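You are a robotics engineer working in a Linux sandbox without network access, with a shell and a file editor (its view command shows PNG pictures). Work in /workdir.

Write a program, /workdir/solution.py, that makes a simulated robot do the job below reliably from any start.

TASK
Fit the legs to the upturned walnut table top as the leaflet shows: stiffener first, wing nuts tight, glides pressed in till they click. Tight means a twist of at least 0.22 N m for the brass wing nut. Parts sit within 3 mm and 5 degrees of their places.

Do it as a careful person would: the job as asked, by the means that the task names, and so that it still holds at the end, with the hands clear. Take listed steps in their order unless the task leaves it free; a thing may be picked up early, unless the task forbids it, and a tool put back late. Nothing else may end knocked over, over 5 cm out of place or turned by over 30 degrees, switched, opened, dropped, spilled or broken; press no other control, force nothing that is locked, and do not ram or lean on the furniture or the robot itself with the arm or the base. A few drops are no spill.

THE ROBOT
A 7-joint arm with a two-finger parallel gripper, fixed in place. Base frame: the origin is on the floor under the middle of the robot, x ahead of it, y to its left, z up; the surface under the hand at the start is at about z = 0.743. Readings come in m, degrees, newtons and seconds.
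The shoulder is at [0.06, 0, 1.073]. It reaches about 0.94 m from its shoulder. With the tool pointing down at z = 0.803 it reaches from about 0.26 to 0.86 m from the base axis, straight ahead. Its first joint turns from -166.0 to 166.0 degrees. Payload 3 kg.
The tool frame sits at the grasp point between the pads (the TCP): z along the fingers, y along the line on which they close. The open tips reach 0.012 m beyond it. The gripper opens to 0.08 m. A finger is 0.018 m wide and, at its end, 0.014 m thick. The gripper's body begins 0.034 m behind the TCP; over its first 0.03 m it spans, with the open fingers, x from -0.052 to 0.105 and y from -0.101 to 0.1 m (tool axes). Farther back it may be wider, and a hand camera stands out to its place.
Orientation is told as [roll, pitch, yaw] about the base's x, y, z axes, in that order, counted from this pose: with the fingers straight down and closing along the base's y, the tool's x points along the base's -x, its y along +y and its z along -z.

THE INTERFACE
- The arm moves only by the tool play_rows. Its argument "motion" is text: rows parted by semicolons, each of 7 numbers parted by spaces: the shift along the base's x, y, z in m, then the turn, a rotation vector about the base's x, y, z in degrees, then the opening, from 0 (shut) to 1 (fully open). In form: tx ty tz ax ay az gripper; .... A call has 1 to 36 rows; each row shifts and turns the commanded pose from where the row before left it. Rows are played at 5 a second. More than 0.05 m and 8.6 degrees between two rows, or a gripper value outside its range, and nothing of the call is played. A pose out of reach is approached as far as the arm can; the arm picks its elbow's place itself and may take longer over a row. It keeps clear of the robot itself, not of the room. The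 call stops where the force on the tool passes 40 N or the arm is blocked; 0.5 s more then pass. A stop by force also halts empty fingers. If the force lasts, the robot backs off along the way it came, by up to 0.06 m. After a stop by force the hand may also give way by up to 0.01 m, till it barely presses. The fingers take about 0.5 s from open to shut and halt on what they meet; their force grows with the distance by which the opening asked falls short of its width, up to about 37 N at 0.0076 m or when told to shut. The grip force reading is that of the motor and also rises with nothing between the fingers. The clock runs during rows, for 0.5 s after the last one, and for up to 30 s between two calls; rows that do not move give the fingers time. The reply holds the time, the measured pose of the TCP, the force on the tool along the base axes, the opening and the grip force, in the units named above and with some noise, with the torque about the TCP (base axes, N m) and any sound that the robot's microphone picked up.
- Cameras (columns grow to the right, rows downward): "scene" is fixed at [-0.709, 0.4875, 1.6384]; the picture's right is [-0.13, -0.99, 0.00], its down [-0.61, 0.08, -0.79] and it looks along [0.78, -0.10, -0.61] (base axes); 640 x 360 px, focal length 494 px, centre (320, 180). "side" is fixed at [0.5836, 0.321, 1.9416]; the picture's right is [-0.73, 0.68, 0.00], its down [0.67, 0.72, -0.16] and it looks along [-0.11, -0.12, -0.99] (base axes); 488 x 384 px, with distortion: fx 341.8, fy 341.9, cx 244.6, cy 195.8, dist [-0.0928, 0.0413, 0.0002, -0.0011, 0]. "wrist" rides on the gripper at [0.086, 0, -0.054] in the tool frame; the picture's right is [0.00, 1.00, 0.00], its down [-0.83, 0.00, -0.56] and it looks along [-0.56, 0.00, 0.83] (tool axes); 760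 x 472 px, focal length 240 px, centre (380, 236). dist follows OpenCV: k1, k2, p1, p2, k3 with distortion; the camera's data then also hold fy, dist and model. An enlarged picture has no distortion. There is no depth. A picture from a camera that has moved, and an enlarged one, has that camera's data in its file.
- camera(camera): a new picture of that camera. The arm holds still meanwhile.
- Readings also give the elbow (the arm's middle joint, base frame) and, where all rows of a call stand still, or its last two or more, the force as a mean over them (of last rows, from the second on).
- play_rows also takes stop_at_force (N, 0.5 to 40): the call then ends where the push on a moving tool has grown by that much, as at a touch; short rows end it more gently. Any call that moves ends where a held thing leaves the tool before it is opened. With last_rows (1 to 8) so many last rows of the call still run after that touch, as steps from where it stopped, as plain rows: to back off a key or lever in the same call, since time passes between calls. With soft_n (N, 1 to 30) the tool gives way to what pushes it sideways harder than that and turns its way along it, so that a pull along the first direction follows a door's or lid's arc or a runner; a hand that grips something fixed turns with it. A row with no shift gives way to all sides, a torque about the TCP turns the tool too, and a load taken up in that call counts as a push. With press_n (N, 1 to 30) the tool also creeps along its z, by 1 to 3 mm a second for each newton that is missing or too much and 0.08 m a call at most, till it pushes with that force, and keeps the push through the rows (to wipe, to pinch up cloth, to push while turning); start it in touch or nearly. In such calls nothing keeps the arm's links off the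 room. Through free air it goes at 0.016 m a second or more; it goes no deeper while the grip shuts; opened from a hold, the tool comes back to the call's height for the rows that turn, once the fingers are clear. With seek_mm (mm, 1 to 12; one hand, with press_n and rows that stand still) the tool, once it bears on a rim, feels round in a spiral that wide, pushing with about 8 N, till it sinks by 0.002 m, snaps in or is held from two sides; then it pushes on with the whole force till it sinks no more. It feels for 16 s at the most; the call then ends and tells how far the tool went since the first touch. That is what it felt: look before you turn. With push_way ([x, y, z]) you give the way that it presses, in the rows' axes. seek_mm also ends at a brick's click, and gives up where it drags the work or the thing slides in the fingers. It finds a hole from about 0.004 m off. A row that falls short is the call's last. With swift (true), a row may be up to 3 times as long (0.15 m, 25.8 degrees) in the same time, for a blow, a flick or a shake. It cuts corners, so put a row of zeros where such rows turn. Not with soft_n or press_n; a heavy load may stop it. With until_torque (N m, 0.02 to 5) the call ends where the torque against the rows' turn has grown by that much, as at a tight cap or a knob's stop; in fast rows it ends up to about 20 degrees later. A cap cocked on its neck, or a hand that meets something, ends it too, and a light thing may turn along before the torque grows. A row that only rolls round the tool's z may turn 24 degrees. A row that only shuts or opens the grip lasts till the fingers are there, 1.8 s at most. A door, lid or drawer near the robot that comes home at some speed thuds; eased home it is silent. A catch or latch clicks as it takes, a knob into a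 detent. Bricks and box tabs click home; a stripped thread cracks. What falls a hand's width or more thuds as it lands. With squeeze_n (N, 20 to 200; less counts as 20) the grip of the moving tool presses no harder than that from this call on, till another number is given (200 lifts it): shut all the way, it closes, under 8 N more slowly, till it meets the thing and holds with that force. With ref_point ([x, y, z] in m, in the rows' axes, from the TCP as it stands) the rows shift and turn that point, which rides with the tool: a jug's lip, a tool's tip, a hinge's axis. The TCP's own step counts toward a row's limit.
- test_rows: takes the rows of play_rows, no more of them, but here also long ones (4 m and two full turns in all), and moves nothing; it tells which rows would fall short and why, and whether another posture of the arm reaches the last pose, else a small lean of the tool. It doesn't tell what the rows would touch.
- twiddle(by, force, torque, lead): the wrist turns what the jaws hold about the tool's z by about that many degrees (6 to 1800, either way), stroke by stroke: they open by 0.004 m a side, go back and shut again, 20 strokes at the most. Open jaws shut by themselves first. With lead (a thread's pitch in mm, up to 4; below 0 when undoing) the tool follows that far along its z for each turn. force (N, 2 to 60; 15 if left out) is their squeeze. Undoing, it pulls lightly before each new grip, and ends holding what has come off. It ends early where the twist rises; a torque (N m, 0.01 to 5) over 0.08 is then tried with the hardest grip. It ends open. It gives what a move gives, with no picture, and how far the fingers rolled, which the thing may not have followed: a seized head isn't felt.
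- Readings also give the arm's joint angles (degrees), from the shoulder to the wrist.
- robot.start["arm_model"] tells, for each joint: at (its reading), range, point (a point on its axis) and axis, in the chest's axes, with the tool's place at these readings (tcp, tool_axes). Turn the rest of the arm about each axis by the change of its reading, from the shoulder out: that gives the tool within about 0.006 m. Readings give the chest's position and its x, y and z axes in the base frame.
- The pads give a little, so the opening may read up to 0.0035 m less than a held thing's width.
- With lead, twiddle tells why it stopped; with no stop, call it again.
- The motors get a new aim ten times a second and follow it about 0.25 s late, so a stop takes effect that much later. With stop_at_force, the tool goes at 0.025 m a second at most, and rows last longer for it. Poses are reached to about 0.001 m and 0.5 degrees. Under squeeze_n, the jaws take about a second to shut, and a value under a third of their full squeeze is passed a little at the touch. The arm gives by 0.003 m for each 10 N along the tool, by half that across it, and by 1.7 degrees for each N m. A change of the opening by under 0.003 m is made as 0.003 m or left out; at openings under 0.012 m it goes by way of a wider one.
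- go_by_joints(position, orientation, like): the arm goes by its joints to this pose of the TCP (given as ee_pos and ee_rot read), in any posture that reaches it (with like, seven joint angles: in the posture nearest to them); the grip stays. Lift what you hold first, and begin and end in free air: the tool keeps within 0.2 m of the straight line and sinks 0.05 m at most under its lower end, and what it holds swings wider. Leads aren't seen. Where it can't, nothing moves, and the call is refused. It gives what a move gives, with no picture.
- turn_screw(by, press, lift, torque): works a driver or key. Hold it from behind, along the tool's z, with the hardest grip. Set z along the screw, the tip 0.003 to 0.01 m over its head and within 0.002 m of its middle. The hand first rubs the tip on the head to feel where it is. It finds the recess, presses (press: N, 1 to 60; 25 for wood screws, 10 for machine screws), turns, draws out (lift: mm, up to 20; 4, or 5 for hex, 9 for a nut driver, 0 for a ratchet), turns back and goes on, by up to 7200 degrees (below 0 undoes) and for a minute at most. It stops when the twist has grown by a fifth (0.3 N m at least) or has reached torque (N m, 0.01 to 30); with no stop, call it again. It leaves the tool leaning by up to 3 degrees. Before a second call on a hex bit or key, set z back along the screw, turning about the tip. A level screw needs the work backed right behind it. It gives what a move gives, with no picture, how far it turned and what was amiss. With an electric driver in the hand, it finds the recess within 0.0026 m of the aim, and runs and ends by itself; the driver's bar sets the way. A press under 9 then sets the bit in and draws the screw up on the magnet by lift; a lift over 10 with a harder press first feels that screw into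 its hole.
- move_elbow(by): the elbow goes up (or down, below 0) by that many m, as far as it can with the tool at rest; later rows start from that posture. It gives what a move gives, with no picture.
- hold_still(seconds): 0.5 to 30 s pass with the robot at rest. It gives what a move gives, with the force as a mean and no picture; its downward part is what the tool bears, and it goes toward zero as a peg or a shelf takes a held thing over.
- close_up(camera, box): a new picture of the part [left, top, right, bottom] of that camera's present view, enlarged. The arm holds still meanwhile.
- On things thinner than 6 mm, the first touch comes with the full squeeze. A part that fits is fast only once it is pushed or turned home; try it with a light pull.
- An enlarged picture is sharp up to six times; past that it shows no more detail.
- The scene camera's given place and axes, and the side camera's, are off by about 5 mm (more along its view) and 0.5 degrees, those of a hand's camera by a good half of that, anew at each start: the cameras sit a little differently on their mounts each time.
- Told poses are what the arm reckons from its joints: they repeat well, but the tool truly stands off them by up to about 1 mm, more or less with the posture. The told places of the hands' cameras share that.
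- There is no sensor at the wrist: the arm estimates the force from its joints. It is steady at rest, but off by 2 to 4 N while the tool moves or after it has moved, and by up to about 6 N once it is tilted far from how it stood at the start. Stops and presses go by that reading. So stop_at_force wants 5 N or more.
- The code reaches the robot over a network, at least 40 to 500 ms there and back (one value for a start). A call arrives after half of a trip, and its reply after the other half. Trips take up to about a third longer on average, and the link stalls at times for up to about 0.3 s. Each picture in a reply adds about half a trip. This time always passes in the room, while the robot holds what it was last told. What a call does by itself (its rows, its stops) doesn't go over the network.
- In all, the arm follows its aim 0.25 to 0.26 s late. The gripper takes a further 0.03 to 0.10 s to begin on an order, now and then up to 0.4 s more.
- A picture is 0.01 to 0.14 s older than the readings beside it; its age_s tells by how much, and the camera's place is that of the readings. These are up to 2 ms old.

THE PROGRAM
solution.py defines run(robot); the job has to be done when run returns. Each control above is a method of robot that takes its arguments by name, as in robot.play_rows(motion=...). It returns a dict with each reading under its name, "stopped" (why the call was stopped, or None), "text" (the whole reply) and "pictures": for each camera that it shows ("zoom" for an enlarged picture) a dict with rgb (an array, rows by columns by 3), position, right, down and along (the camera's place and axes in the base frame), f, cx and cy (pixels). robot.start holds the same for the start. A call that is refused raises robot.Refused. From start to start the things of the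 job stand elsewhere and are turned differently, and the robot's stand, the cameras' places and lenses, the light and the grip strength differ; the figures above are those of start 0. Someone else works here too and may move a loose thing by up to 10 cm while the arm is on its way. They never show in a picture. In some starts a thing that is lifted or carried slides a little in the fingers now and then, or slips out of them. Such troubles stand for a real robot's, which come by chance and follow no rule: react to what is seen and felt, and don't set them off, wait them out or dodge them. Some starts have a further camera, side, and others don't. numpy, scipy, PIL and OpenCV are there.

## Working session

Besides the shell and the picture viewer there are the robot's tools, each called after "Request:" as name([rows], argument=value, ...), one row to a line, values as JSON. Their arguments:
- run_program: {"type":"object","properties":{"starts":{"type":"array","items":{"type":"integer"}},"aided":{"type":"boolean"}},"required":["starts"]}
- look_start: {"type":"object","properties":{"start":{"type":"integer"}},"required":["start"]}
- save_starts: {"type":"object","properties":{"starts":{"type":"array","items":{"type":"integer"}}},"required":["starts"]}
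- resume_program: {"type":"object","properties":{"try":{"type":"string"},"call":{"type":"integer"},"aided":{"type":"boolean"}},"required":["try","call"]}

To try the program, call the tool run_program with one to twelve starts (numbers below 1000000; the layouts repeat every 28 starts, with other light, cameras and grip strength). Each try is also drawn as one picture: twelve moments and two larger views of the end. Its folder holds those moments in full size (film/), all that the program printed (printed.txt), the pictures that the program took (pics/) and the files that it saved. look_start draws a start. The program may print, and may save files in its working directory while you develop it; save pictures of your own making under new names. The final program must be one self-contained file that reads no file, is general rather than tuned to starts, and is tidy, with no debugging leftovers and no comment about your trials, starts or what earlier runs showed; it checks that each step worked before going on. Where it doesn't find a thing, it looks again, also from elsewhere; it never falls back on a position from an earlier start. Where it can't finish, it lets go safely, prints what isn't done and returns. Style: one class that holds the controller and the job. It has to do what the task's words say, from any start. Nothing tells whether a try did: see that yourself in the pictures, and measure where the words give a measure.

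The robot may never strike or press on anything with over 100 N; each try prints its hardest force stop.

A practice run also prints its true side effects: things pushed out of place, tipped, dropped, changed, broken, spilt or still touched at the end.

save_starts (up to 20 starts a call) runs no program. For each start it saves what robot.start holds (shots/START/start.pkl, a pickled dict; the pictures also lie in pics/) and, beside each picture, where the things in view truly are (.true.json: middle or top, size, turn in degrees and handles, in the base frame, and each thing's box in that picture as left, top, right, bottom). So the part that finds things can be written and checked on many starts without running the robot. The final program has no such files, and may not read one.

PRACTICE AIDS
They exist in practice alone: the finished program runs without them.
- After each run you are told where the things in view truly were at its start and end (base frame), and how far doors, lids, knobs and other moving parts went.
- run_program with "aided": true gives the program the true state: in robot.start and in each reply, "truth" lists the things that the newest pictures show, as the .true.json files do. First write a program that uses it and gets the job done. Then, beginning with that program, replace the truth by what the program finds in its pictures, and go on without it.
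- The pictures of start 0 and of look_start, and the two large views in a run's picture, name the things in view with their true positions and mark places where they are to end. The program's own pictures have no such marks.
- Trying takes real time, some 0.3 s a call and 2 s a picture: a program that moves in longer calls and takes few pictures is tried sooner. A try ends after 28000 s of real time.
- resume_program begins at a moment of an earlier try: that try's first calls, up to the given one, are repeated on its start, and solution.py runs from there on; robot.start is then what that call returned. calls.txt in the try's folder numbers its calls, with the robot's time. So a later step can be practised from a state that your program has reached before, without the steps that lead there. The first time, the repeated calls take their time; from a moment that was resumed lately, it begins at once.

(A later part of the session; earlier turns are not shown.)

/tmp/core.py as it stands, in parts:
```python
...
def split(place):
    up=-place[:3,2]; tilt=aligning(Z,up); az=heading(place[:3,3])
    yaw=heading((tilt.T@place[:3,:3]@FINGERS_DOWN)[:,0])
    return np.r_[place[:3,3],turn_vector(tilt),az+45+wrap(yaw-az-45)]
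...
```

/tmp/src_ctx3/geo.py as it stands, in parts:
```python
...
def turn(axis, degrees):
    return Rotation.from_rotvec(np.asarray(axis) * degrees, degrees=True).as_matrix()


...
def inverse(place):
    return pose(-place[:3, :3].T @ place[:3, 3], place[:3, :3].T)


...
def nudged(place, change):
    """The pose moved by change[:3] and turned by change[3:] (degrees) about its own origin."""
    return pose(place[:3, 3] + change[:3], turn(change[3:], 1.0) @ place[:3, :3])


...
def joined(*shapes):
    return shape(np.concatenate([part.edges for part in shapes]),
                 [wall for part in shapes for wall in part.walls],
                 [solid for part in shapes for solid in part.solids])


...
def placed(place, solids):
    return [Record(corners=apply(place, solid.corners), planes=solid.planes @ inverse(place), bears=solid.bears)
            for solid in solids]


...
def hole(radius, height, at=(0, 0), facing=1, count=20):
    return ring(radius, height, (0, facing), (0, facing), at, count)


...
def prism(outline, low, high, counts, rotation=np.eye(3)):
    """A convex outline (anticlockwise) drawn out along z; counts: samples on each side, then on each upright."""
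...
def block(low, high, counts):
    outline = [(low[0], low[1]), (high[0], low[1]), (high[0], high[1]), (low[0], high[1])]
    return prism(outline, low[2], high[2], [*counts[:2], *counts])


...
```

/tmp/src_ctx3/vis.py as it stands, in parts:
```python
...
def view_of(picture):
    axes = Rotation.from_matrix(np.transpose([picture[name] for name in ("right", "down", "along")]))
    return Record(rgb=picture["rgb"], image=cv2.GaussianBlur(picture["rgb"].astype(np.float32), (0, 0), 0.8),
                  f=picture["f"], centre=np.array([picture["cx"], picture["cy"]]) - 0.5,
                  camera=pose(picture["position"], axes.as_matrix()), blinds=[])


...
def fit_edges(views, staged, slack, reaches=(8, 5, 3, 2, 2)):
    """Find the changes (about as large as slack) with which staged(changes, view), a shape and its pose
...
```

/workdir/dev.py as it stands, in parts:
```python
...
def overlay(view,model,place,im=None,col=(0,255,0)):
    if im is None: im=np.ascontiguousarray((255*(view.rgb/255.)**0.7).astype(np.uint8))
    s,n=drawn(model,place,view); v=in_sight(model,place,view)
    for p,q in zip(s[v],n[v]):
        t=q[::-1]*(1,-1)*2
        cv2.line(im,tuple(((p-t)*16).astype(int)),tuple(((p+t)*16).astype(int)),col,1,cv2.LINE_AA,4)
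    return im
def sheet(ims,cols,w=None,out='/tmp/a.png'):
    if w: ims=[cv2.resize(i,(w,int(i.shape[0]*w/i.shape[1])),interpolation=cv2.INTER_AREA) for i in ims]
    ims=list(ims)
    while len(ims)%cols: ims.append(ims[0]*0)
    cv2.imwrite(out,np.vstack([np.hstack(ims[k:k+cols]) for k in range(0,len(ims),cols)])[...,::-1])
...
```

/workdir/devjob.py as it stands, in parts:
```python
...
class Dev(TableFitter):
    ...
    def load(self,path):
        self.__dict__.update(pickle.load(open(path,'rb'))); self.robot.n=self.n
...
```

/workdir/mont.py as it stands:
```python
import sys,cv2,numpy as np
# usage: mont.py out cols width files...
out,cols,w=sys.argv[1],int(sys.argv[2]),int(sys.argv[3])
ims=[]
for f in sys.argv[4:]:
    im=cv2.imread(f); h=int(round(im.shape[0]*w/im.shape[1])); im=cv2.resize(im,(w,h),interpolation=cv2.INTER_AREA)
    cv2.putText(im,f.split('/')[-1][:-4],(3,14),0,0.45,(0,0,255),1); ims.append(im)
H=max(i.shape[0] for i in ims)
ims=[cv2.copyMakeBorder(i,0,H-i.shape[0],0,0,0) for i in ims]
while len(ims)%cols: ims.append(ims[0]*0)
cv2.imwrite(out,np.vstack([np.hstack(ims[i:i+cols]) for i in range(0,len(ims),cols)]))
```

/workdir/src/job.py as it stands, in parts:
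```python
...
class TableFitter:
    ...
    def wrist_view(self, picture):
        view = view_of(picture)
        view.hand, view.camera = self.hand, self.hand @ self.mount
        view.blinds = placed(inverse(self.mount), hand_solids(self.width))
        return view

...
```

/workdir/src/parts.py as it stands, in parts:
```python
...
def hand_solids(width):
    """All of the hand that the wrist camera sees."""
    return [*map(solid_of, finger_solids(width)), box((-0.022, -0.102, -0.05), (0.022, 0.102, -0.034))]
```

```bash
        """After a setback: put down what is held, get clear, and look for what is missing."""
        if self.cargo:
            self.set_down()
        self.rise(max(0.02, self.bench + 0.12 - self.aim[2, 3]))
        self.grip(OPEN)
        self.scan(self.look())
        self.survey(*COUNTS)

    def persist(self, step, finished):
        """Repeat a step, recovering from its setbacks, till it is finished; tells whether it got there."""
        troubled = False
        for _ in range(20):
            try:
                if troubled and self.outline.size:
                    self.recover()
                troubled = False
                step()
            except (Setback, self.robot.Refused) as setback:
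                print("Setback:", setback)
                troubled = True
            if finished():
                return True
        return False

    def work(self):
        ready = self.persist(self.get_bearings, lambda: self.outline.size)
        for seat in self.seats:
            ready = ready and self.persist(lambda: self.advance(seat), lambda: seat.done)
        self.rise(max(0.0, BENCH + 0.28 - self.aim[2, 3]))
        undone = [seat.kind for seat in self.seats if not seat.done]
        print("Not done: " + ", ".join(undone) if undone else "The legs are fitted.")
E
sed -i 's/if (seen or attempt_unseen) and sideways/if sideways/; s/            seen = self.check_cargo(self.close_looks())/            self.check_cargo(self.close_looks())/' src/job.py
cat > devjob.py <<'E'


import pickle,time,os,json,traceback
np.set_printoptions(precision=2,suppress=True,linewidth=200)
LOG=open('log.txt','w')
def log(*a): print(*a,file=LOG,flush=True)
MM=np.array([1e3,1e3,1e3,1,1,1])
class Counted:
    def __init__(s,robot): s.r=robot; s.n=0; s.start=robot.start; s.Refused=robot.Refused; s.seen=set()
    def __getattr__(s,k):
        def f(**a):
            s.n+=1
            try: r=getattr(s.r,k)(**a)
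            except s.Refused as e: log(s.n,'REFUSED',k,e); raise
            if k=='test_rows':
                key=''.join(c for c in r['text'] if not c.isdigit())[:60]
                if key not in s.seen or 'short' in key: s.seen.add(key); log(s.n,'test',r['text'][:400])
            return r
        return f
def show(v,items,tag):
    im=np.ascontiguousarray((255*(v.rgb/255.)**0.7).astype(np.uint8))
    for kind,place in items:
        place=inverse(v.camera)@place; model=SHAPES[kind]
        s,n=drawn(model,place,v); m=in_sight(model,place,v)
        for p,q in zip(s[m],n[m]):
            t=q[::-1]*(1,-1)*2; cv2.line(im,tuple(((p-t)*16).astype(int)),tuple(((p+t)*16).astype(int)),(0,255,0),1,cv2.LINE_AA,4)
    cv2.putText(im,'%d %s'%(ME.robot.n,tag),(5,20),0,0.7,(255,255,0),2)
    os.makedirs('dbg',exist_ok=True); cv2.imwrite('dbg/%04d_%s.jpg'%(ME.robot.n,tag),im[...,::-1])
_fits_of=fits_of
def fits_of(views,kind,guesses,*a,**k):
    F=_fits_of(views,kind,guesses,*a,**k)
    if ME.ctx=='line_up' and F and len(guesses)==1:
        log(ME.robot.n,'  host',kind,(change_between(guesses[0],F[0].place)*MM),'sup %.2f'%F[0].support)
        for i,v in enumerate(views): show(v,[(kind,F[0].place)],'host%d'%i)
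    if ME.ctx=='read_nut' and F:
        b=max(F,key=lambda f:f.support); ME.nutfit=b
        if b.support<0.6: show(views[0],[(kind,b.place)],'readnut')
    return F
def traced(name,quiet=False):
    def f(self,*a,**k):
        old=self.ctx; self.ctx=name
        if not quiet: log(self.robot.n,'>>',name,*[x.kind for x in a if hasattr(x,'kind')],'t=%.0f'%(time.time()-self.t0))
        try: return getattr(TableFitter,name)(self,*a,**k)
        except Setback as e:
            if not hasattr(e,'told'): e.told=1; log(self.robot.n,'SETBACK in',name,e)
            raise
        finally: self.ctx=old
    return f
class Dev(TableFitter):
    verbose=False; ctx=''; limit=99; setbacks=0
    def __init__(self,robot):
        global ME; ME=self; self.t0=time.time()
        super().__init__(Counted(robot))
    def rel(self,place):
        p=inverse(self.top)@place if self.things else place
        return '%s yaw %.0f tilt %.1f'%((p[:3,3]*1e3).round(1),heading(p[:3,0]),tilt_of(p))
    def say(self,tag=''):
        r=self.reading
        log(self.robot.n,tag,'pos',np.array(r['ee_pos'])*1e3,'lag',change_between(self.aim,self.hand)*MM,'F',np.array(r.get('mean force',r['force'])),'T',np.array(r['torque']),'w',r['gripper_width'],(r['stopped'] or '')[:260],r.get('heard') or '')
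    def play(self,way,**k):
        try: s=super().play(way,**k)
        except Setback: self.say('LOST'); raise
        if s or self.verbose or self.reading.get('heard'): self.say('STOP' if s else '')
        return s
    def lower(self,target,*a):
        r=super().lower(target,*a); log(self.robot.n,'  lower off',change_between(target,self.hand)*MM,'F',np.array(self.reading['force'])); return r
    def best_of(self,view,fits):
        b=super().best_of(view,fits)
        if fits:
            def ov(f): return colour_match(view,f.kind,f.place,self.walnut) if self.walnut is not None else Record(shown=0,overlap=0)
            C=sorted(fits,key=lambda f:(-f.merit,-f.support)); f=C[0]; c=ov(f)
            o=[g for g in C if g.kind!=f.kind or abs(tilt_of(g.place)-tilt_of(f.place))>15 or np.linalg.norm(g.place[:3,3]-f.place[:3,3])>0.003][:1]
            where=self.rel(f.place) if self.ctx!='check_cargo' else 'slip %s'%(change_between(self.held,inverse(self.hand)@f.place)*MM)
            log(self.robot.n,'  ',self.ctx,f.kind,'OK' if b else 'NO',where,'sup %.2f shown %.2f ovl %.2f'%(f.support,c.shown,c.overlap),*['| 2nd %s %.2f %.2f tilt %.0f'%(g.kind,g.support,ov(g).overlap,tilt_of(g.place)) for g in o])
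            show(view,[(f.kind,f.place)],self.ctx+'_'+f.kind+('_ok' if b else '_no'))
        else: log(self.robot.n,'  ',self.ctx,'no fits'); show(view,[],self.ctx+'_none')
        return b
    def forget(self,thing): log(self.robot.n,'forget',thing.kind,self.rel(thing.place)); super().forget(thing)
    def calibrate(self):
        s=super().calibrate(); log('calib',change_between(np.eye(4),inverse(MOUNT)@self.mount)*MM,s); return s
    def next_move(self,seat):
        t=time.time(); thing,goal,g=r=super().next_move(seat)
        log(self.robot.n,'MOVE',thing.kind,self.rel(thing.place),'seat' if goal else 'STAGE','lean %.0f cost %.1f w %.3f'%(angle_between(g.hand[:3,2],-Z),g.cost,g.pinch.width),g.pinch.point,'%.1fs'%(time.time()-t)); return r
    def advance(self,seat):
        self.save('c%04d'%self.robot.n)
        try: super().advance(seat)
        except Setback as e:
            if not hasattr(e,'told'): log(self.robot.n,'SETBACK',e)
            raise
    def read_nut(self,nut):
        old=self.ctx; self.ctx='read_nut'
        try: super().read_nut(nut)
        finally: self.ctx=old
        log(self.robot.n,'  nut',self.rel(self.nutfit.place),'sup %.2f'%self.nutfit.support,'T',np.array(self.tw),'w',self.ww); self.tw=[]
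    tw=[]; ww=0
    def twist(self):
        t=super().twist(); self.tw=self.tw+[t]; self.ww=self.width; return t
    def recover(self):
        self.setbacks+=1
        if self.setbacks>self.limit: raise SystemError('too many setbacks')
        traced('recover')(self)
    def save(self,name):
        os.makedirs('st',exist_ok=True)
        pickle.dump({k:v for k,v in self.__dict__.items() if k not in('robot','reading','t0','limit','setbacks')}|{'n':self.robot.n},open('st/'+name+'.pkl','wb'))
    def load(self,path):
        self.__dict__.update(pickle.load(open(path,'rb'))); self.robot.n=self.n
for _n in ('take','insert','set_down','tighten','press','survey'): setattr(Dev,_n,traced(_n))
for _n in ('check_cargo','line_up','refind','scan','find_holder','find_leaflet'): setattr(Dev,_n,traced(_n,True))
def dev_run(robot,load=None,limit=8):
    c=Dev(robot); c.limit=limit
    if load: c.load(load); c.get_bearings=lambda: None
    try: c.work()
    except Exception: s=traceback.format_exc(); log(s); print(s[-600:])
    print('calls',c.robot.n,'setbacks',c.setbacks,'%.0fs'%(time.time()-c.t0)); log('END')
E
cat > /tmp/full.py <<'E'
def run(robot):
    dev_run(robot,limit=4)
E
./mk.sh /tmp/full.py; python -c "import ast;ast.parse(open('solution.py').read())"; python -m pyflakes solution.py 2>&1 | head
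```

```text
python3.13: No module named pyflakes
```

Request:
run_program(starts=[2])

```text
start 2: the program ran to its end; ended at 413 s after 296 calls; force stops 0; side effects: none; picture: runs/021_start2/film.png
truly, at the start (base frame, m): steel stiffener middle [0.576, -0.378, 0.747], turned 8.0 degrees; steel leg frame middle [0.491, 0.252, 0.8], turned -96.0 degrees; steel leg frame middle [0.452, -0.293, 0.8], turned -89.0 degrees; wide washer middle [0.41, 0.332, 0.767], turned -90.0 degrees; wide washer middle [0.47, 0.332, 0.767], turned -90.0 degrees; wide washer middle [0.53, 0.332, 0.767], turned -90.0 degrees; wide washer middle [0.59, 0.332, 0.767], turned -90.0 degrees; brass wing nut middle [0.466, -0.502, 0.75], turned -39.0 degrees; white glide middle [0.71, 0.395, 0.75], turned 121.0 degrees; brass wing nut middle [0.589, -0.48, 0.75], turned -17.0 degrees; white glide middle [0.321, 0.309, 0.75], turned 0.0 degrees; brass wing nut middle [0.615, -0.302, 0.75], turned 90.0 degrees; white glide middle [0.346, 0.368, 0.75], turned -92.0 degrees; brass wing nut middle [0.691, -0.27, 0.75], turned 123.0 degrees; white glide middle [0.59, 0.471, 0.75], turned 146.0 degrees; walnut table top middle [0.5, -0.02, 0.766], turned -90.0 degrees
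truly, at the end (base frame, m): steel stiffener middle [0.5, -0.022, 0.764], turned 90.0 degrees; steel leg frame middle [0.499, 0.124, 0.831], turned -90.0 degrees; steel leg frame middle [0.499, -0.164, 0.831], turned -90.0 degrees; wide washer middle [0.41, 0.332, 0.767], turned -90.0 degrees; wide washer middle [0.54, -0.02, 0.772], turned -31.0 degrees; wide washer middle [0.53, 0.332, 0.767], turned -90.0 degrees; wide washer middle [0.59, 0.332, 0.767], turned -90.0 degrees; brass wing nut middle [0.466, -0.502, 0.75], turned -39.0 degrees; white glide middle [0.71, 0.395, 0.75], turned 121.0 degrees; brass wing nut middle [0.589, -0.48, 0.75], turned -17.0 degrees; white glide middle [0.321, 0.309, 0.75], turned 0.0 degrees; brass wing nut middle [0.615, -0.302, 0.75], turned 90.0 degrees; white glide middle [0.346, 0.368, 0.75], turned -92.0 degrees; brass wing nut middle [0.691, -0.27, 0.75], turned 123.0 degrees; white glide middle [0.59, 0.471, 0.75], turned 146.0 degrees; walnut table top middle [0.5, -0.02, 0.766], turned -90.0 degrees
Setback: the part doesn't go into its seat
Setback: the held part can't be made out
Setback: the fingers haven't got hold of the part
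Setback: the held part can't be made out
Setback: the fingers haven't got hold of the part
t call last):
  File "solution.py", line 1638, in dev_run
    try: c.work()
         ~~~~~~^^
  File "solution.py", line 1523, in work
    ready = ready and self.persist(lambda: self.advance(seat), lambda: seat.done)
                      ~~~~~~~~~~~~^^^^^^^^^^^^^^^^^^^^^^^^^^^^^^^^^^^^^^^^^^^^^^^
  File "solution.py", line 1510, in persist
    self.recover()
    ~~~~~~~~~~~~^^
  File "solution.py", line 1626, in recover
    if self.setbacks>self.limit: raise SystemError('too many setbacks')
                                 ^^^^^^^^^^^^^^^^^^^^^^^^^^^^^^^^^^^^^^
SystemError: too many setbacks

calls 296 setbacks 5 506s
```

```bash
cd /workdir; cut -c1-260 runs/021_start2/log.txt
```

```text
4     top OK [502.  -17.4 773. ] yaw 90 tilt 0.0 sup 0.95 shown 0.00 ovl 0.00
4    find_leaflet leaflet OK [-51.5 232.2 -30.7] yaw -15 tilt 0.0 sup 0.91 shown 0.51 ovl 0.83 | 2nd leaflet 0.72 0.83 tilt 0
5 test every row is in reach
calib [-2.54 -1.22 -0.2   0.16 -0.07  0.1 ] 0.9552226066589355
24 >> survey t=35
27    find_leaflet leaflet OK [-160.2  261.6  -30.9] yaw -15 tilt 0.0 sup 0.90 shown 0.35 ovl 0.80 | 2nd leaflet 0.73 0.80 tilt 0
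28    scan frame OK [274.5 -48.3 -31.3] yaw 1 tilt 0.0 sup 0.83 shown 1.00 ovl 0.80 | 2nd frame 0.57 0.75 tilt 0
29    scan frame OK [-272.7   -8.8  -31.5] yaw 174 tilt 0.1 sup 0.91 shown 1.00 ovl 0.67 | 2nd frame 0.58 0.57 tilt 0
30    scan stiffener OK [358.6  75.4 -30.7] yaw 99 tilt 0.1 sup 0.83 shown 0.89 ovl 0.47 | 2nd stiffener 0.64 0.38 tilt 0
31    scan nut OK [484.  -33.7 -31.4] yaw -130 tilt 0.4 sup 0.92 shown 1.00 ovl 0.97 | 2nd nut 0.53 0.59 tilt 179
32    scan nut OK [461.7  89.4 -30.9] yaw -107 tilt 0.5 sup 0.90 shown 1.00 ovl 0.96 | 2nd nut 0.52 0.61 tilt 179
33    scan nut OK [250.7 191.4 -31.3] yaw -146 tilt 0.8 sup 0.92 shown 1.00 ovl 0.94 | 2nd nut 0.67 0.69 tilt 179
34    scan nut OK [282.4 115.2 -31. ] yaw -179 tilt 0.4 sup 0.89 shown 0.92 ovl 0.97 | 2nd nut 0.51 0.51 tilt 179
35    scan glide OK [-329.9 -178.8  -30.9] yaw 90 tilt 0.1 sup 0.88 shown 1.00 ovl 0.76 | 2nd washer 0.52 0.89 tilt 1
36    scan washer NO [-480.7   84.8   -4.6] yaw 90 tilt 1.0 sup 0.51 shown 1.00 ovl 0.88 | 2nd glide 0.45 0.62 tilt 179
37    scan glide OK [-415.1  210.7  -31.3] yaw 90 tilt 0.1 sup 0.78 shown 1.00 ovl 0.67 | 2nd washer 0.55 0.84 tilt 1
38    scan washer OK [-351.9  -29.8   -4.6] yaw 90 tilt 0.1 sup 0.95 shown 1.00 ovl 0.76 | 2nd glide 0.51 0.51 tilt 1
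39    scan washer OK [-351.8   30.2   -4.6] yaw 90 tilt 0.2 sup 0.94 shown 1.00 ovl 0.75 | 2nd glide 0.52 0.49 tilt 1
40    scan glide OK [-388.5 -153.7  -31. ] yaw 90 tilt 0.1 sup 0.84 shown 1.00 ovl 0.71 | 2nd washer 0.52 0.88 tilt 1
41    scan washer OK [-351.3   89.9   -4.3] yaw 90 tilt 0.3 sup 0.94 shown 1.00 ovl 0.73 | 2nd glide 0.48 0.46 tilt 1
42    scan washer OK [-352.   -89.8   -4.6] yaw 90 tilt 0.1 sup 0.96 shown 1.00 ovl 0.77 | 2nd glide 0.54 0.53 tilt 1
43    scan washer NO [-480.7   84.8   -4.6] yaw 90 tilt 1.0 sup 0.52 shown 1.00 ovl 0.88 | 2nd glide 0.43 0.62 tilt 179
44    scan glide NO [183.6 236.7 -18.1] yaw -111 tilt 90.3 sup 0.40 shown 1.00 ovl 0.43 | 2nd glide 0.37 0.15 tilt 89
45    find_holder holder OK [-380.3    0.1  -31.1] yaw -0 tilt 0.0 sup 0.85 shown 0.73 ovl 0.77
49    scan glide NO [126.5 170.5 -28.9] yaw 163 tilt 48.4 sup 0.45 shown 1.00 ovl 0.33 | 2nd glide 0.35 0.38 tilt 90
50    scan glide NO [ 60.6 188.3 -29. ] yaw 164 tilt 48.8 sup 0.35 shown 0.76 ovl 0.35 | 2nd glide 0.30 0.43 tilt 48
54    scan glide OK [-491.6   90.5  -30.6] yaw 90 tilt 0.3 sup 0.77 shown 1.00 ovl 0.83 | 2nd washer 0.56 0.85 tilt 1
54 MOVE stiffener [358.6  75.4 -30.7] yaw 99 tilt 0.1 seat lean 10 cost 3.5 w 0.014 [-0.04  0.    0.01] 0.6s
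54 >> take stiffener stiffener t=97
60    refind stiffener OK [357.9  78.3 -31.4] yaw 98 tilt 0.1 sup 0.84 shown 0.80 ovl 0.89 | 2nd stiffener 0.84 0.88 tilt 0
63    refind stiffener OK [358.4  75.5 -31. ] yaw 99 tilt 0.0 sup 0.85 shown 1.00 ovl 0.85 | 2nd stiffener 0.84 0.81 tilt 0
66    refind stiffener OK [359.3  69.2 -30.7] yaw 98 tilt 0.1 sup 0.89 shown 0.80 ovl 0.88 | 2nd stiffener 0.86 0.89 tilt 0
70   lower off [ 0.45 -0.59  0.24  0.01 -0.1   0.27] F [-0.8  1.8  0.5]
71   lower off [ 0.35 -0.29  0.14 -0.   -0.    0.27] F [0.5 1.  0.1]
73 >> insert stiffener t=127
77    check_cargo stiffener OK slip [-0.07 -0.02  0.33  0.05  0.54  0.03] sup 0.94 shown 0.64 ovl 0.82 | 2nd stiffener 0.87 0.79 tilt 0
77   host top [-0.2  -0.39  0.17 -0.    0.    0.01] sup 0.65
79   lower off [0.47 0.24 1.06 0.63 0.05 0.01] F [-1.1  0.  -2. ]
81    check_cargo stiffener OK slip [-0.17 -0.01 -0.21  0.02 -0.69 -0.1 ] sup 0.96 shown 0.67 ovl 0.75 | 2nd stiffener 0.84 0.75 tilt 2
86    check_cargo stiffener OK slip [-0.03  0.    0.19  0.17 -0.02 -0.03] sup 0.90 shown 0.68 ovl 0.83 | 2nd stiffener 0.86 0.81 tilt 1
86   host top [ 0.12 -0.52  0.19 -0.   -0.    0.01] sup 0.64
91   lower off [-0.33  0.03  1.65  0.84 -0.06  0.02] F [-1.7 -0.8 -3. ]
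93    check_cargo stiffener OK slip [-0.21  0.02 -0.34 -0.07 -0.45  0.  ] sup 0.98 shown 0.67 ovl 0.84 | 2nd stiffener 0.92 0.84 tilt 1
98    check_cargo stiffener OK slip [-0.13 -0.   -0.18  0.09  0.14  0.01] sup 0.93 shown 0.64 ovl 0.87 | 2nd stiffener 0.85 0.87 tilt 0
98   host top [ 0.08  0.08 -0.01 -0.   -0.    0.02] sup 0.66
100 STOP pos [501.5 -60.8 792.4] lag [0. 0. 0. 0. 0. 0.] F [-0.9 -0.1 -3.9] T [ 0.32 -0.02  0.1 ] w 0.0138 stopped in row 7: the force on the tool changed by as much as was asked; the commanded pose now lies on the row's line, as far along as the tool got 
100   lower off [ 0.26 -0.12  4.27  0.25 -0.07 -0.01] F [-0.9 -0.1 -3.9]
102    check_cargo stiffener OK slip [-0.04 -0.02 -0.06  0.06 -0.26 -0.03] sup 0.92 shown 0.67 ovl 0.85 | 2nd stiffener 0.84 0.83 tilt 1
107    check_cargo stiffener OK slip [ 2.2   0.   -0.42  0.04  0.26  0.01] sup 0.91 shown 0.63 ovl 0.89 | 2nd stiffener 0.58 0.83 tilt 3
107   host top [ 0.56  1.12  0.05 -0.   -0.    0.  ] sup 0.59
109   lower off [ 0.48  0.35  0.97  0.75 -0.18  0.02] F [-0.7 -0.8 -2.2]
111    check_cargo stiffener OK slip [-0.14 -0.03 -0.14  0.1  -0.86 -0.03] sup 0.95 shown 0.66 ovl 0.91 | 2nd stiffener 0.59 0.88 tilt 2
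116    check_cargo stiffener OK slip [-1.26 -0.01 -0.1  -0.04  0.41  0.03] sup 0.91 shown 0.64 ovl 0.95 | 2nd stiffener 0.61 0.95 tilt 3
116   host top [ 0.65 -0.07 -0.13  0.   -0.    0.01] sup 0.77
118   lower off [ 0.2  -0.13  0.78  0.61 -0.04  0.03] F [-1.1  0.  -1.7]
120    check_cargo stiffener OK slip [-0.15 -0.01 -0.11  0.06 -1.06  0.02] sup 0.97 shown 0.67 ovl 0.95 | 2nd stiffener 0.93 0.92 tilt 2
121 SETBACK in insert the part doesn't go into its seat
121 >> recover t=208
121 >> set_down t=208
125    check_cargo stiffener OK slip [ 0.06 -0.04  0.62 -0.28  1.61  0.04] sup 0.85 shown 0.33 ovl 0.93 | 2nd stiffener 0.79 0.94 tilt 1
128   lower off [-0.35  0.8   1.16  0.55  0.09  0.09] F [ 0.4  0.7 -3.4]
132    refind stiffener OK [  0.8 104.2   2.5] yaw -180 tilt 0.6 sup 0.91 shown 0.61 ovl 0.97 | 2nd stiffener 0.88 0.96 tilt 0
135 >> survey t=229
135 MOVE stiffener [  0.8 104.2   2.5] yaw -180 tilt 0.6 seat lean 0 cost 0.1 w 0.014 [0.   0.   0.01] 0.4s
135 >> take stiffener stiffener t=229
141    refind stiffener OK [ -8.9 104.3  -0.1] yaw -180 tilt 0.0 sup 0.90 shown 0.64 ovl 0.96 | 2nd stiffener 0.87 0.96 tilt 0
143   lower off [-0.47  0.27  0.16 -0.2  -0.1  -0.17] F [-0.7  0.8 -0.2]
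144   lower off [ 0.03  0.37 -0.14 -0.2  -0.1  -0.17] F [-0.3  1.5  0.4]
146 >> insert stiffener t=244
150    check_cargo stiffener OK slip [ 0.    0.02 -0.12  0.06  0.01  0.  ] sup 0.84 shown 0.33 ovl 0.88 | 2nd stiffener 0.69 0.86 tilt 2
150   host top [ 0.15 -0.25  0.07 -0.   -0.   -0.01] sup 0.89
152   lower off [ 0.13 -0.2   0.2  -0.06 -0.06  0.09] F [-1.1  0.3 -4.2]
154    check_cargo stiffener OK slip [ 0.    0.01 -0.11 -0.06  0.01  0.07] sup 0.91 shown 0.33 ovl 0.88 | 2nd stiffener 0.84 0.86 tilt 0
158    refind stiffener OK [  0.1   0.2 -14.3] yaw -180 tilt 0.1 sup 0.96 shown 0.66 ovl 0.93 | 2nd stiffener 0.89 0.84 tilt 0
158 MOVE frame [-272.7   -8.8  -31.5] yaw 174 tilt 0.1 seat lean 10 cost 2.5 w 0.022 [ 0.   -0.12  0.1 ] 3.2s
158 >> take frame frame t=266
164    refind frame OK [-272.4   -9.   -31.2] yaw 174 tilt 0.1 sup 0.91 shown 0.78 ovl 0.71
166   lower off [ 0.19  0.41  0.02  0.08 -0.23  0.08] F [-0.5 -0.2 -0.3]
167   lower off [ 0.09  0.31  0.12  0.08 -0.23  0.08] F [ 0.5  0.1 -0.1]
169 >> insert frame t=282
174    check_cargo frame NO slip [ 1.43 -0.04  0.86  0.57  1.71  0.34] sup 0.39 shown 0.63 ovl 0.72
174 SETBACK in line_up the held part can't be made out
174 >> recover t=290
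174 >> set_down t=290
179    check_cargo frame NO slip [ 2.62 -0.18  2.72  0.28  3.25 -0.47] sup 0.40 shown 0.62 ovl 0.89 | 2nd frame 0.30 0.87 tilt 1
182   lower off [ 0.79 -0.12  0.63  0.44  0.02  0.15] F [ 0.9  0.2 -2.7]
186    refind frame OK [  -0.5 -106.     0.6] yaw 90 tilt 0.1 sup 0.90 shown 0.86 ovl 0.84 | 2nd frame 0.44 0.59 tilt 0
189 >> survey t=317
189 MOVE frame [  -0.5 -106.     0.6] yaw 90 tilt 0.1 seat lean 10 cost 2.5 w 0.022 [ 0.   -0.12  0.1 ] 3.0s
189 >> take frame frame t=320
195    refind frame OK [  -0.7 -105.9    0.4] yaw 90 tilt 0.1 sup 0.92 shown 0.76 ovl 0.87 | 2nd frame 0.45 0.40 tilt 0
197   lower off [ 0.08  0.22  0.19 -0.12 -0.1  -0.08] F [-0.2 -0.1 -0.1]
198   lower off [ 0.08  0.32  0.19 -0.12 -0.1  -0.08] F [-0.3  0.6 -0.9]
200 >> insert frame t=338
205    check_cargo frame OK slip [-1.52 -0.54  3.46  0.22 -0.3  -0.14] sup 0.79 shown 0.62 ovl 0.71 | 2nd frame 0.64 0.70 tilt 1
205   host top [-0.38  0.5   0.03 -0.   -0.    0.02] sup 0.71
210   lower off [ 0.07 -0.08  0.21  0.1  -0.11 -0.04] F [ 0.1  1.8 -5.7]
213    check_cargo frame OK slip [ 0.5  -0.24 -0.82  0.    0.04 -0.  ] sup 0.82 shown 0.53 ovl 0.68
217    refind frame OK [-144.7   -0.7    0.3] yaw 180 tilt 0.1 sup 0.90 shown 0.83 ovl 0.65 | 2nd frame 0.56 0.63 tilt 0
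217 MOVE frame [274.5 -48.3 -31.3] yaw 1 tilt 0.0 seat lean 10 cost 2.6 w 0.022 [0.   0.12 0.1 ] 3.7s
217 >> take frame frame t=373
223    refind frame OK [273.3 -47.9 -30.8] yaw 1 tilt 0.1 sup 0.89 shown 0.80 ovl 0.77 | 2nd frame 0.40 0.67 tilt 0
225   lower off [ 0.19 -0.18 -0.3   0.2  -0.15  0.19] F [ 0.2  1.  -0.4]
226   lower off [-0.01 -0.28  0.3   0.2  -0.15  0.19] F [-0.2  0.3 -0.4]
228 >> insert frame t=394
233    check_cargo frame OK slip [ 0.34 -1.07  1.21  0.61  0.59 -0.02] sup 0.87 shown 0.58 ovl 0.68
233   host top [ 0.49  0.96 -0.11 -0.   -0.    0.01] sup 0.88
236   lower off [-0.31  0.34  0.03 -0.22  0.04 -0.06] F [ 0.3  0.6 -4. ]
239    check_cargo frame OK slip [ 0.14 -0.09 -0.22  0.   -0.1  -0.03] sup 0.91 shown 0.52 ovl 0.68
243    refind frame OK [144.   -0.5   0.3] yaw -0 tilt 0.0 sup 0.91 shown 0.86 ovl 0.72 | 2nd frame 0.54 0.69 tilt 0
243 MOVE washer [-351.9  -29.8   -4.6] yaw 90 tilt 0.1 seat lean 10 cost 1.2 w 0.024 [0. 0. 0.] 0.5s
243 >> take washer washer t=424
249    refind washer OK [-352.7  -29.1   -4.5] yaw 90 tilt 0.2 sup 0.86 shown 1.00 ovl 0.79 | 2nd washer 0.45 0.77 tilt 0
252   lower off [-0.42 -0.24 -0.07 -0.1  -0.17 -0.18] F [-0.2  1.1  0.2]
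253   lower off [-0.52 -0.34  0.43 -0.1  -0.17 -0.18] F [-0.4  0.   0.5]
255 SETBACK in take the fingers haven't got hold of the part
255 >> recover t=446
258 >> survey t=449
258 MOVE washer [-352.7  -29.1   -4.5] yaw 90 tilt 0.2 seat lean 10 cost 1.1 w 0.024 [0. 0. 0.] 0.7s
258 >> take washer washer t=450
264    refind washer OK [-354.7  -26.    -4.7] yaw 90 tilt 0.4 sup 0.87 shown 1.00 ovl 0.80 | 2nd washer 0.38 0.64 tilt 0
266   lower off [ 0.01 -0.15 -0.04 -0.21 -0.16 -0.05] F [ 0.7  0.1 -0.1]
267   lower off [ 0.01  0.05  0.46 -0.21 -0.16 -0.05] F [-0.5  1.1 -0.2]
269 >> insert washer t=465
272    check_cargo washer NO slip [-0.05  0.02 -1.3  -0.76 -0.68 -0.14] sup 0.98 shown 0.55 ovl 0.29 | 2nd washer 0.58 0.29 tilt 5
272 SETBACK in line_up the held part can't be made out
272 >> recover t=471
272 >> set_down t=471
275    check_cargo washer NO slip [ 0.11  0.01 -1.4  -0.86 -0.53 -0.16] sup 0.94 shown 0.80 ovl 0.39 | 2nd washer 0.35 0.39 tilt 6
278   lower off [ 0.19  0.04  0.09  0.01 -0.2   0.03] F [-0.4  0.4  0.4]
282    refind washer OK [-0.2 40.2  0.4] yaw 90 tilt 0.3 sup 0.95 shown 1.00 ovl 0.83
285 >> survey t=492
285 MOVE washer [-0.2 40.2  0.4] yaw 90 tilt 0.3 seat lean 0 cost 4.8 w 0.024 [0. 0. 0.] 0.7s
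285 >> take washer washer t=493
291    refind washer OK [ 0.2 40.1  0.3] yaw 90 tilt 0.4 sup 0.94 shown 1.00 ovl 0.81
293   lower off [-0.15  0.19 -0.21 -0.09  0.07 -0.08] F [-1.6  0.3  0.1]
294   lower off [-0.05  0.19  0.09 -0.09  0.07 -0.08] F [0.  1.8 0.7]
296 SETBACK in take the fingers haven't got hold of the part
Traceback (most recent call last):
  File "solution.py", line 1638, in dev_run
    try: c.work()
         ~~~~~~^^
  File "solution.py", line 1523, in work
    ready = ready and self.persist(lambda: self.advance(seat), lambda: seat.done)
                      ~~~~~~~~~~~~^^^^^^^^^^^^^^^^^^^^^^^^^^^^^^^^^^^^^^^^^^^^^^^
  File "solution.py", line 1510, in persist
    self.recover()
    ~~~~~~~~~~~~^^
  File "solution.py", line 1626, in recover
    if self.setbacks>self.limit: raise SystemError('too many setbacks')
                                 ^^^^^^^^^^^^^^^^^^^^^^^^^^^^^^^^^^^^^^
SystemError: too many setbacks

END
```

```bash
cd /workdir/runs/021_start2/dbg; python ../../../mont.py /tmp/a.png 3 620 0004_find_leaflet* 0027_find_l* 0063_* 0066_* 0077_check* 0077_host1* 0141_* 0174_* 0179_* 0205_check* 0249_* 0272_*; ls | head -5
```

```text
0004__top_ok.jpg
0004_find_leaflet_leaflet_ok.jpg
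0027_find_leaflet_leaflet_ok.jpg
0028_scan_frame_ok.jpg
0029_scan_frame_ok.jpg
```

View /tmp/a.png

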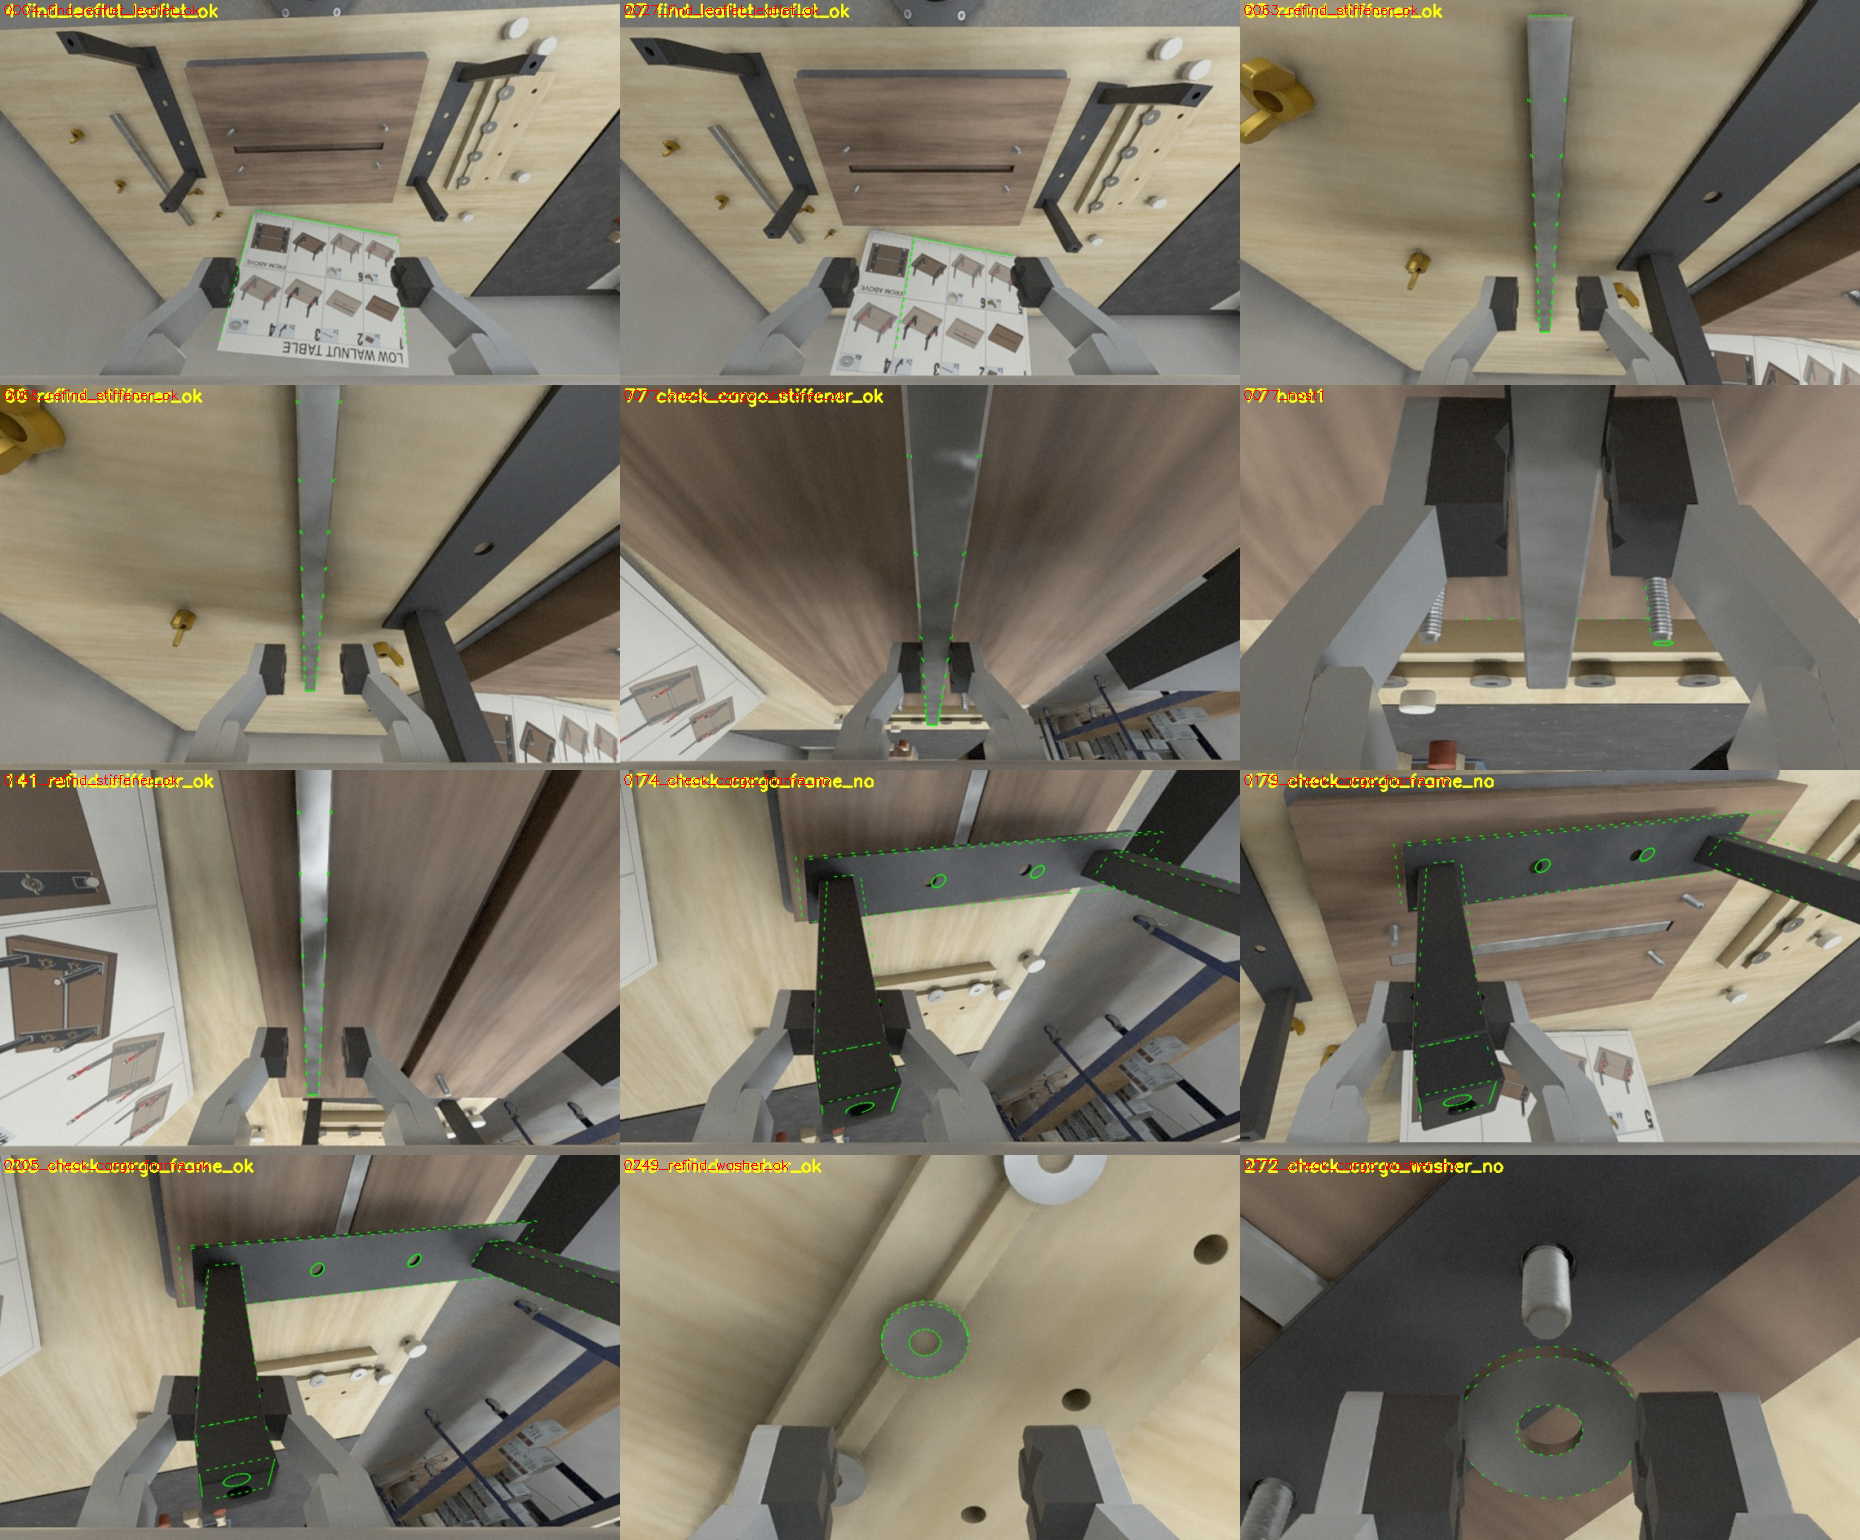

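```bash
cd /workdir; ls runs/021_start2/pics | sed -n '20,60p' | tr '\n' ' '; cat runs/021_start2/pics/$(ls runs/021_start2/pics | grep zoom.json | head -1); sed -n '160,166p;253,256p;294,297p' runs/021_start2/calls.txt | cut -c1-200
```

```text
024_zoom.png 025_wrist.json 025_wrist.png 029_zoom.json 029_zoom.png 033_wrist.json 033_wrist.png 034_zoom.json 034_zoom.png 036_zoom.json 036_zoom.png 037_zoom.json 037_zoom.png 038_zoom.json 038_zoom.png 039_zoom.json 039_zoom.png 040_zoom.json 040_zoom.png 042_zoom.json 042_zoom.png 043_zoom.json 043_zoom.png 044_zoom.json 044_zoom.png 045_zoom.json 045_zoom.png 046_zoom.json 046_zoom.png 048_zoom.json 048_zoom.png 049_zoom.json 049_zoom.png 050_zoom.json 050_zoom.png 051_zoom.json 051_zoom.png 052_zoom.json 052_zoom.png 054_zoom.json 054_zoom.png {"position": [0.4384, 0.1866, 0.9825], "right": [0.6919, 0.7221, -0.0003], "down": [0.5958, -0.5707, 0.5652], "along": [0.4079, -0.3911, -0.825], "f": 545.4, "cx": 380.0, "cy": 366.8, "age_s": 0.047}160 217.3 s play_rows
161 217.4 s camera
162 217.7 s test_rows
163 220.2 s play_rows
164 220.2 s close_up
165 222.6 s play_rows
166 224.8 s play_rows
253 353.6 s play_rows
254 354.8 s play_rows
255 356.4 s play_rows
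256 359.0 s play_rows
294 410.7 s play_rows
295 411.9 s play_rows
296 413.1 s play_rows
```

```bash
cd /workdir; cat >> dev.py <<'E'
def run_pics(run):
    """call number -> png path"""
    calls=[l.split() for l in open(f'/workdir/runs/{run}/calls.txt')]
    ns=[int(c[0]) for c in calls if c[-1] in('camera','close_up')]
    files=sorted((f for f in glob.glob(f'/workdir/runs/{run}/pics/*.png') if not os.path.basename(f).startswith('000')),key=lambda f:int(os.path.basename(f).split('_')[0]))
    return dict(zip(ns[-len(files):],files))
def told_view(path):
    p=json.load(open(path[:-4]+'.json')); p['rgb']=cv2.imread(path)[...,::-1].copy(); return view_of(p)
def state(run,n):
    f=[f for f in sorted(glob.glob(f'/workdir/runs/{run}/st/*.pkl')) if int(f[-8:-4])<=n][-1]; return Record(**pickle.load(open(f,'rb')))
def run_view(run,n):
    with open(f'/workdir/runs/{run}/views.pkl','rb') as f:
        while True:
            d=pickle.load(f)
            if d['n']==n: break
    v=told_view(run_pics(run)[n]); v.hand=d['hand']; v.camera=d['camera']; v.blinds=placed(inverse(inverse(d['hand'])@d['camera']),hand_solids(d['width'])); v.things=d['things']; v.held=d['held']; return v
E
python - <<'E'
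s=open('/workdir/devjob.py').read()
s=s.replace("    def forget(self,thing):","""    def wrist_view(self,p):
        v=super().wrist_view(p)
        with open('views.pkl','ab') as f: pickle.dump(dict(n=self.robot.n,hand=v.hand,camera=v.camera,width=self.width,things=self.things,held=self.held),f)
        return v
    def forget(self,thing):""")
open('/workdir/devjob.py','w').write(s)
E
cat > /tmp/f1.py <<'E'
exec(open('/workdir/dev.py').read())
run='021_start2'; P=run_pics(run)
def fshape(p):
    hl,hw,th,yb,t,cap,H,ys,hr,lr,tx,cw=p
    pieces = [block((-hw, -hl, 0), (hw, hl, th), (8, 30, 1))]
    slant = [(yb-t, th), (yb+t, th), (ys + t, cap), (ys - t, cap)]
    for side in (-1, 1):
        middle = np.array([0, side * ys, 0])
        pieces += [prism(slant, -tx, tx, [3, 14, 3, 14, 3], turn(Z, 90 * side) @ turn(X, 90)),
                   block(middle + (-cw, -cw, cap), middle + (cw, cw, H), (8, 8, 2)),
                   hole(lr, H, middle[:2]), hole(hr, th, (0, side * 0.04))]
    return joined(*pieces)
p0=np.array([0.131,0.024,0.004,0.108,0.0107,0.108,0.12,0.126,0.005,0.004,0.0107,0.0107])
items=[]
for n,m in ((164,158),(195,189),(217,217),(223,217),(243,243),(186,189)):
    v=told_view(P[n]); S=state(run,m); v.blinds=placed(inverse(S.mount),hand_solids(0.046 if n in(164,195,223) else 0.08))
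    fr=min([t for t in S.things if t.kind=='frame'],key=lambda t:np.linalg.norm(t.place[:2,3]-v.camera[:2,3]))
    items.append((v,fr.place))
ims=[];res=[]
import functools
@functools.lru_cache(200)
def sh(t): return fshape(p0+np.array(t))
V=[v for v,_ in items]
for i,v in enumerate(V): v.i=i
def staged(c,v): return sh(tuple(c[:12])), inverse(v.camera)@nudged(items[v.i][1],c[12+6*v.i:18+6*v.i])
sl=[0.004,0.001,0.0003,0.002,0.0005,0.003,0.002,0.001,0.0003,0.0003,0.0005,0.0005]+[0.004,0.004,0.004,.5,.5,1]*len(V)
c,sup=fit_edges(V,staged,sl,(14,10,8,5,3,2,2)); print(((p0+c[:12])*1e3).round(2),sup)
for v in V: ims.append(overlay(v,*staged(c,v)))
sheet(ims,2)
E
python /tmp/f1.py
```

```text
[128.14  23.75   4.35 108.33  10.62 108.53 120.21 126.34   4.89   3.73  10.65  10.77] 0.9439644813537598
```

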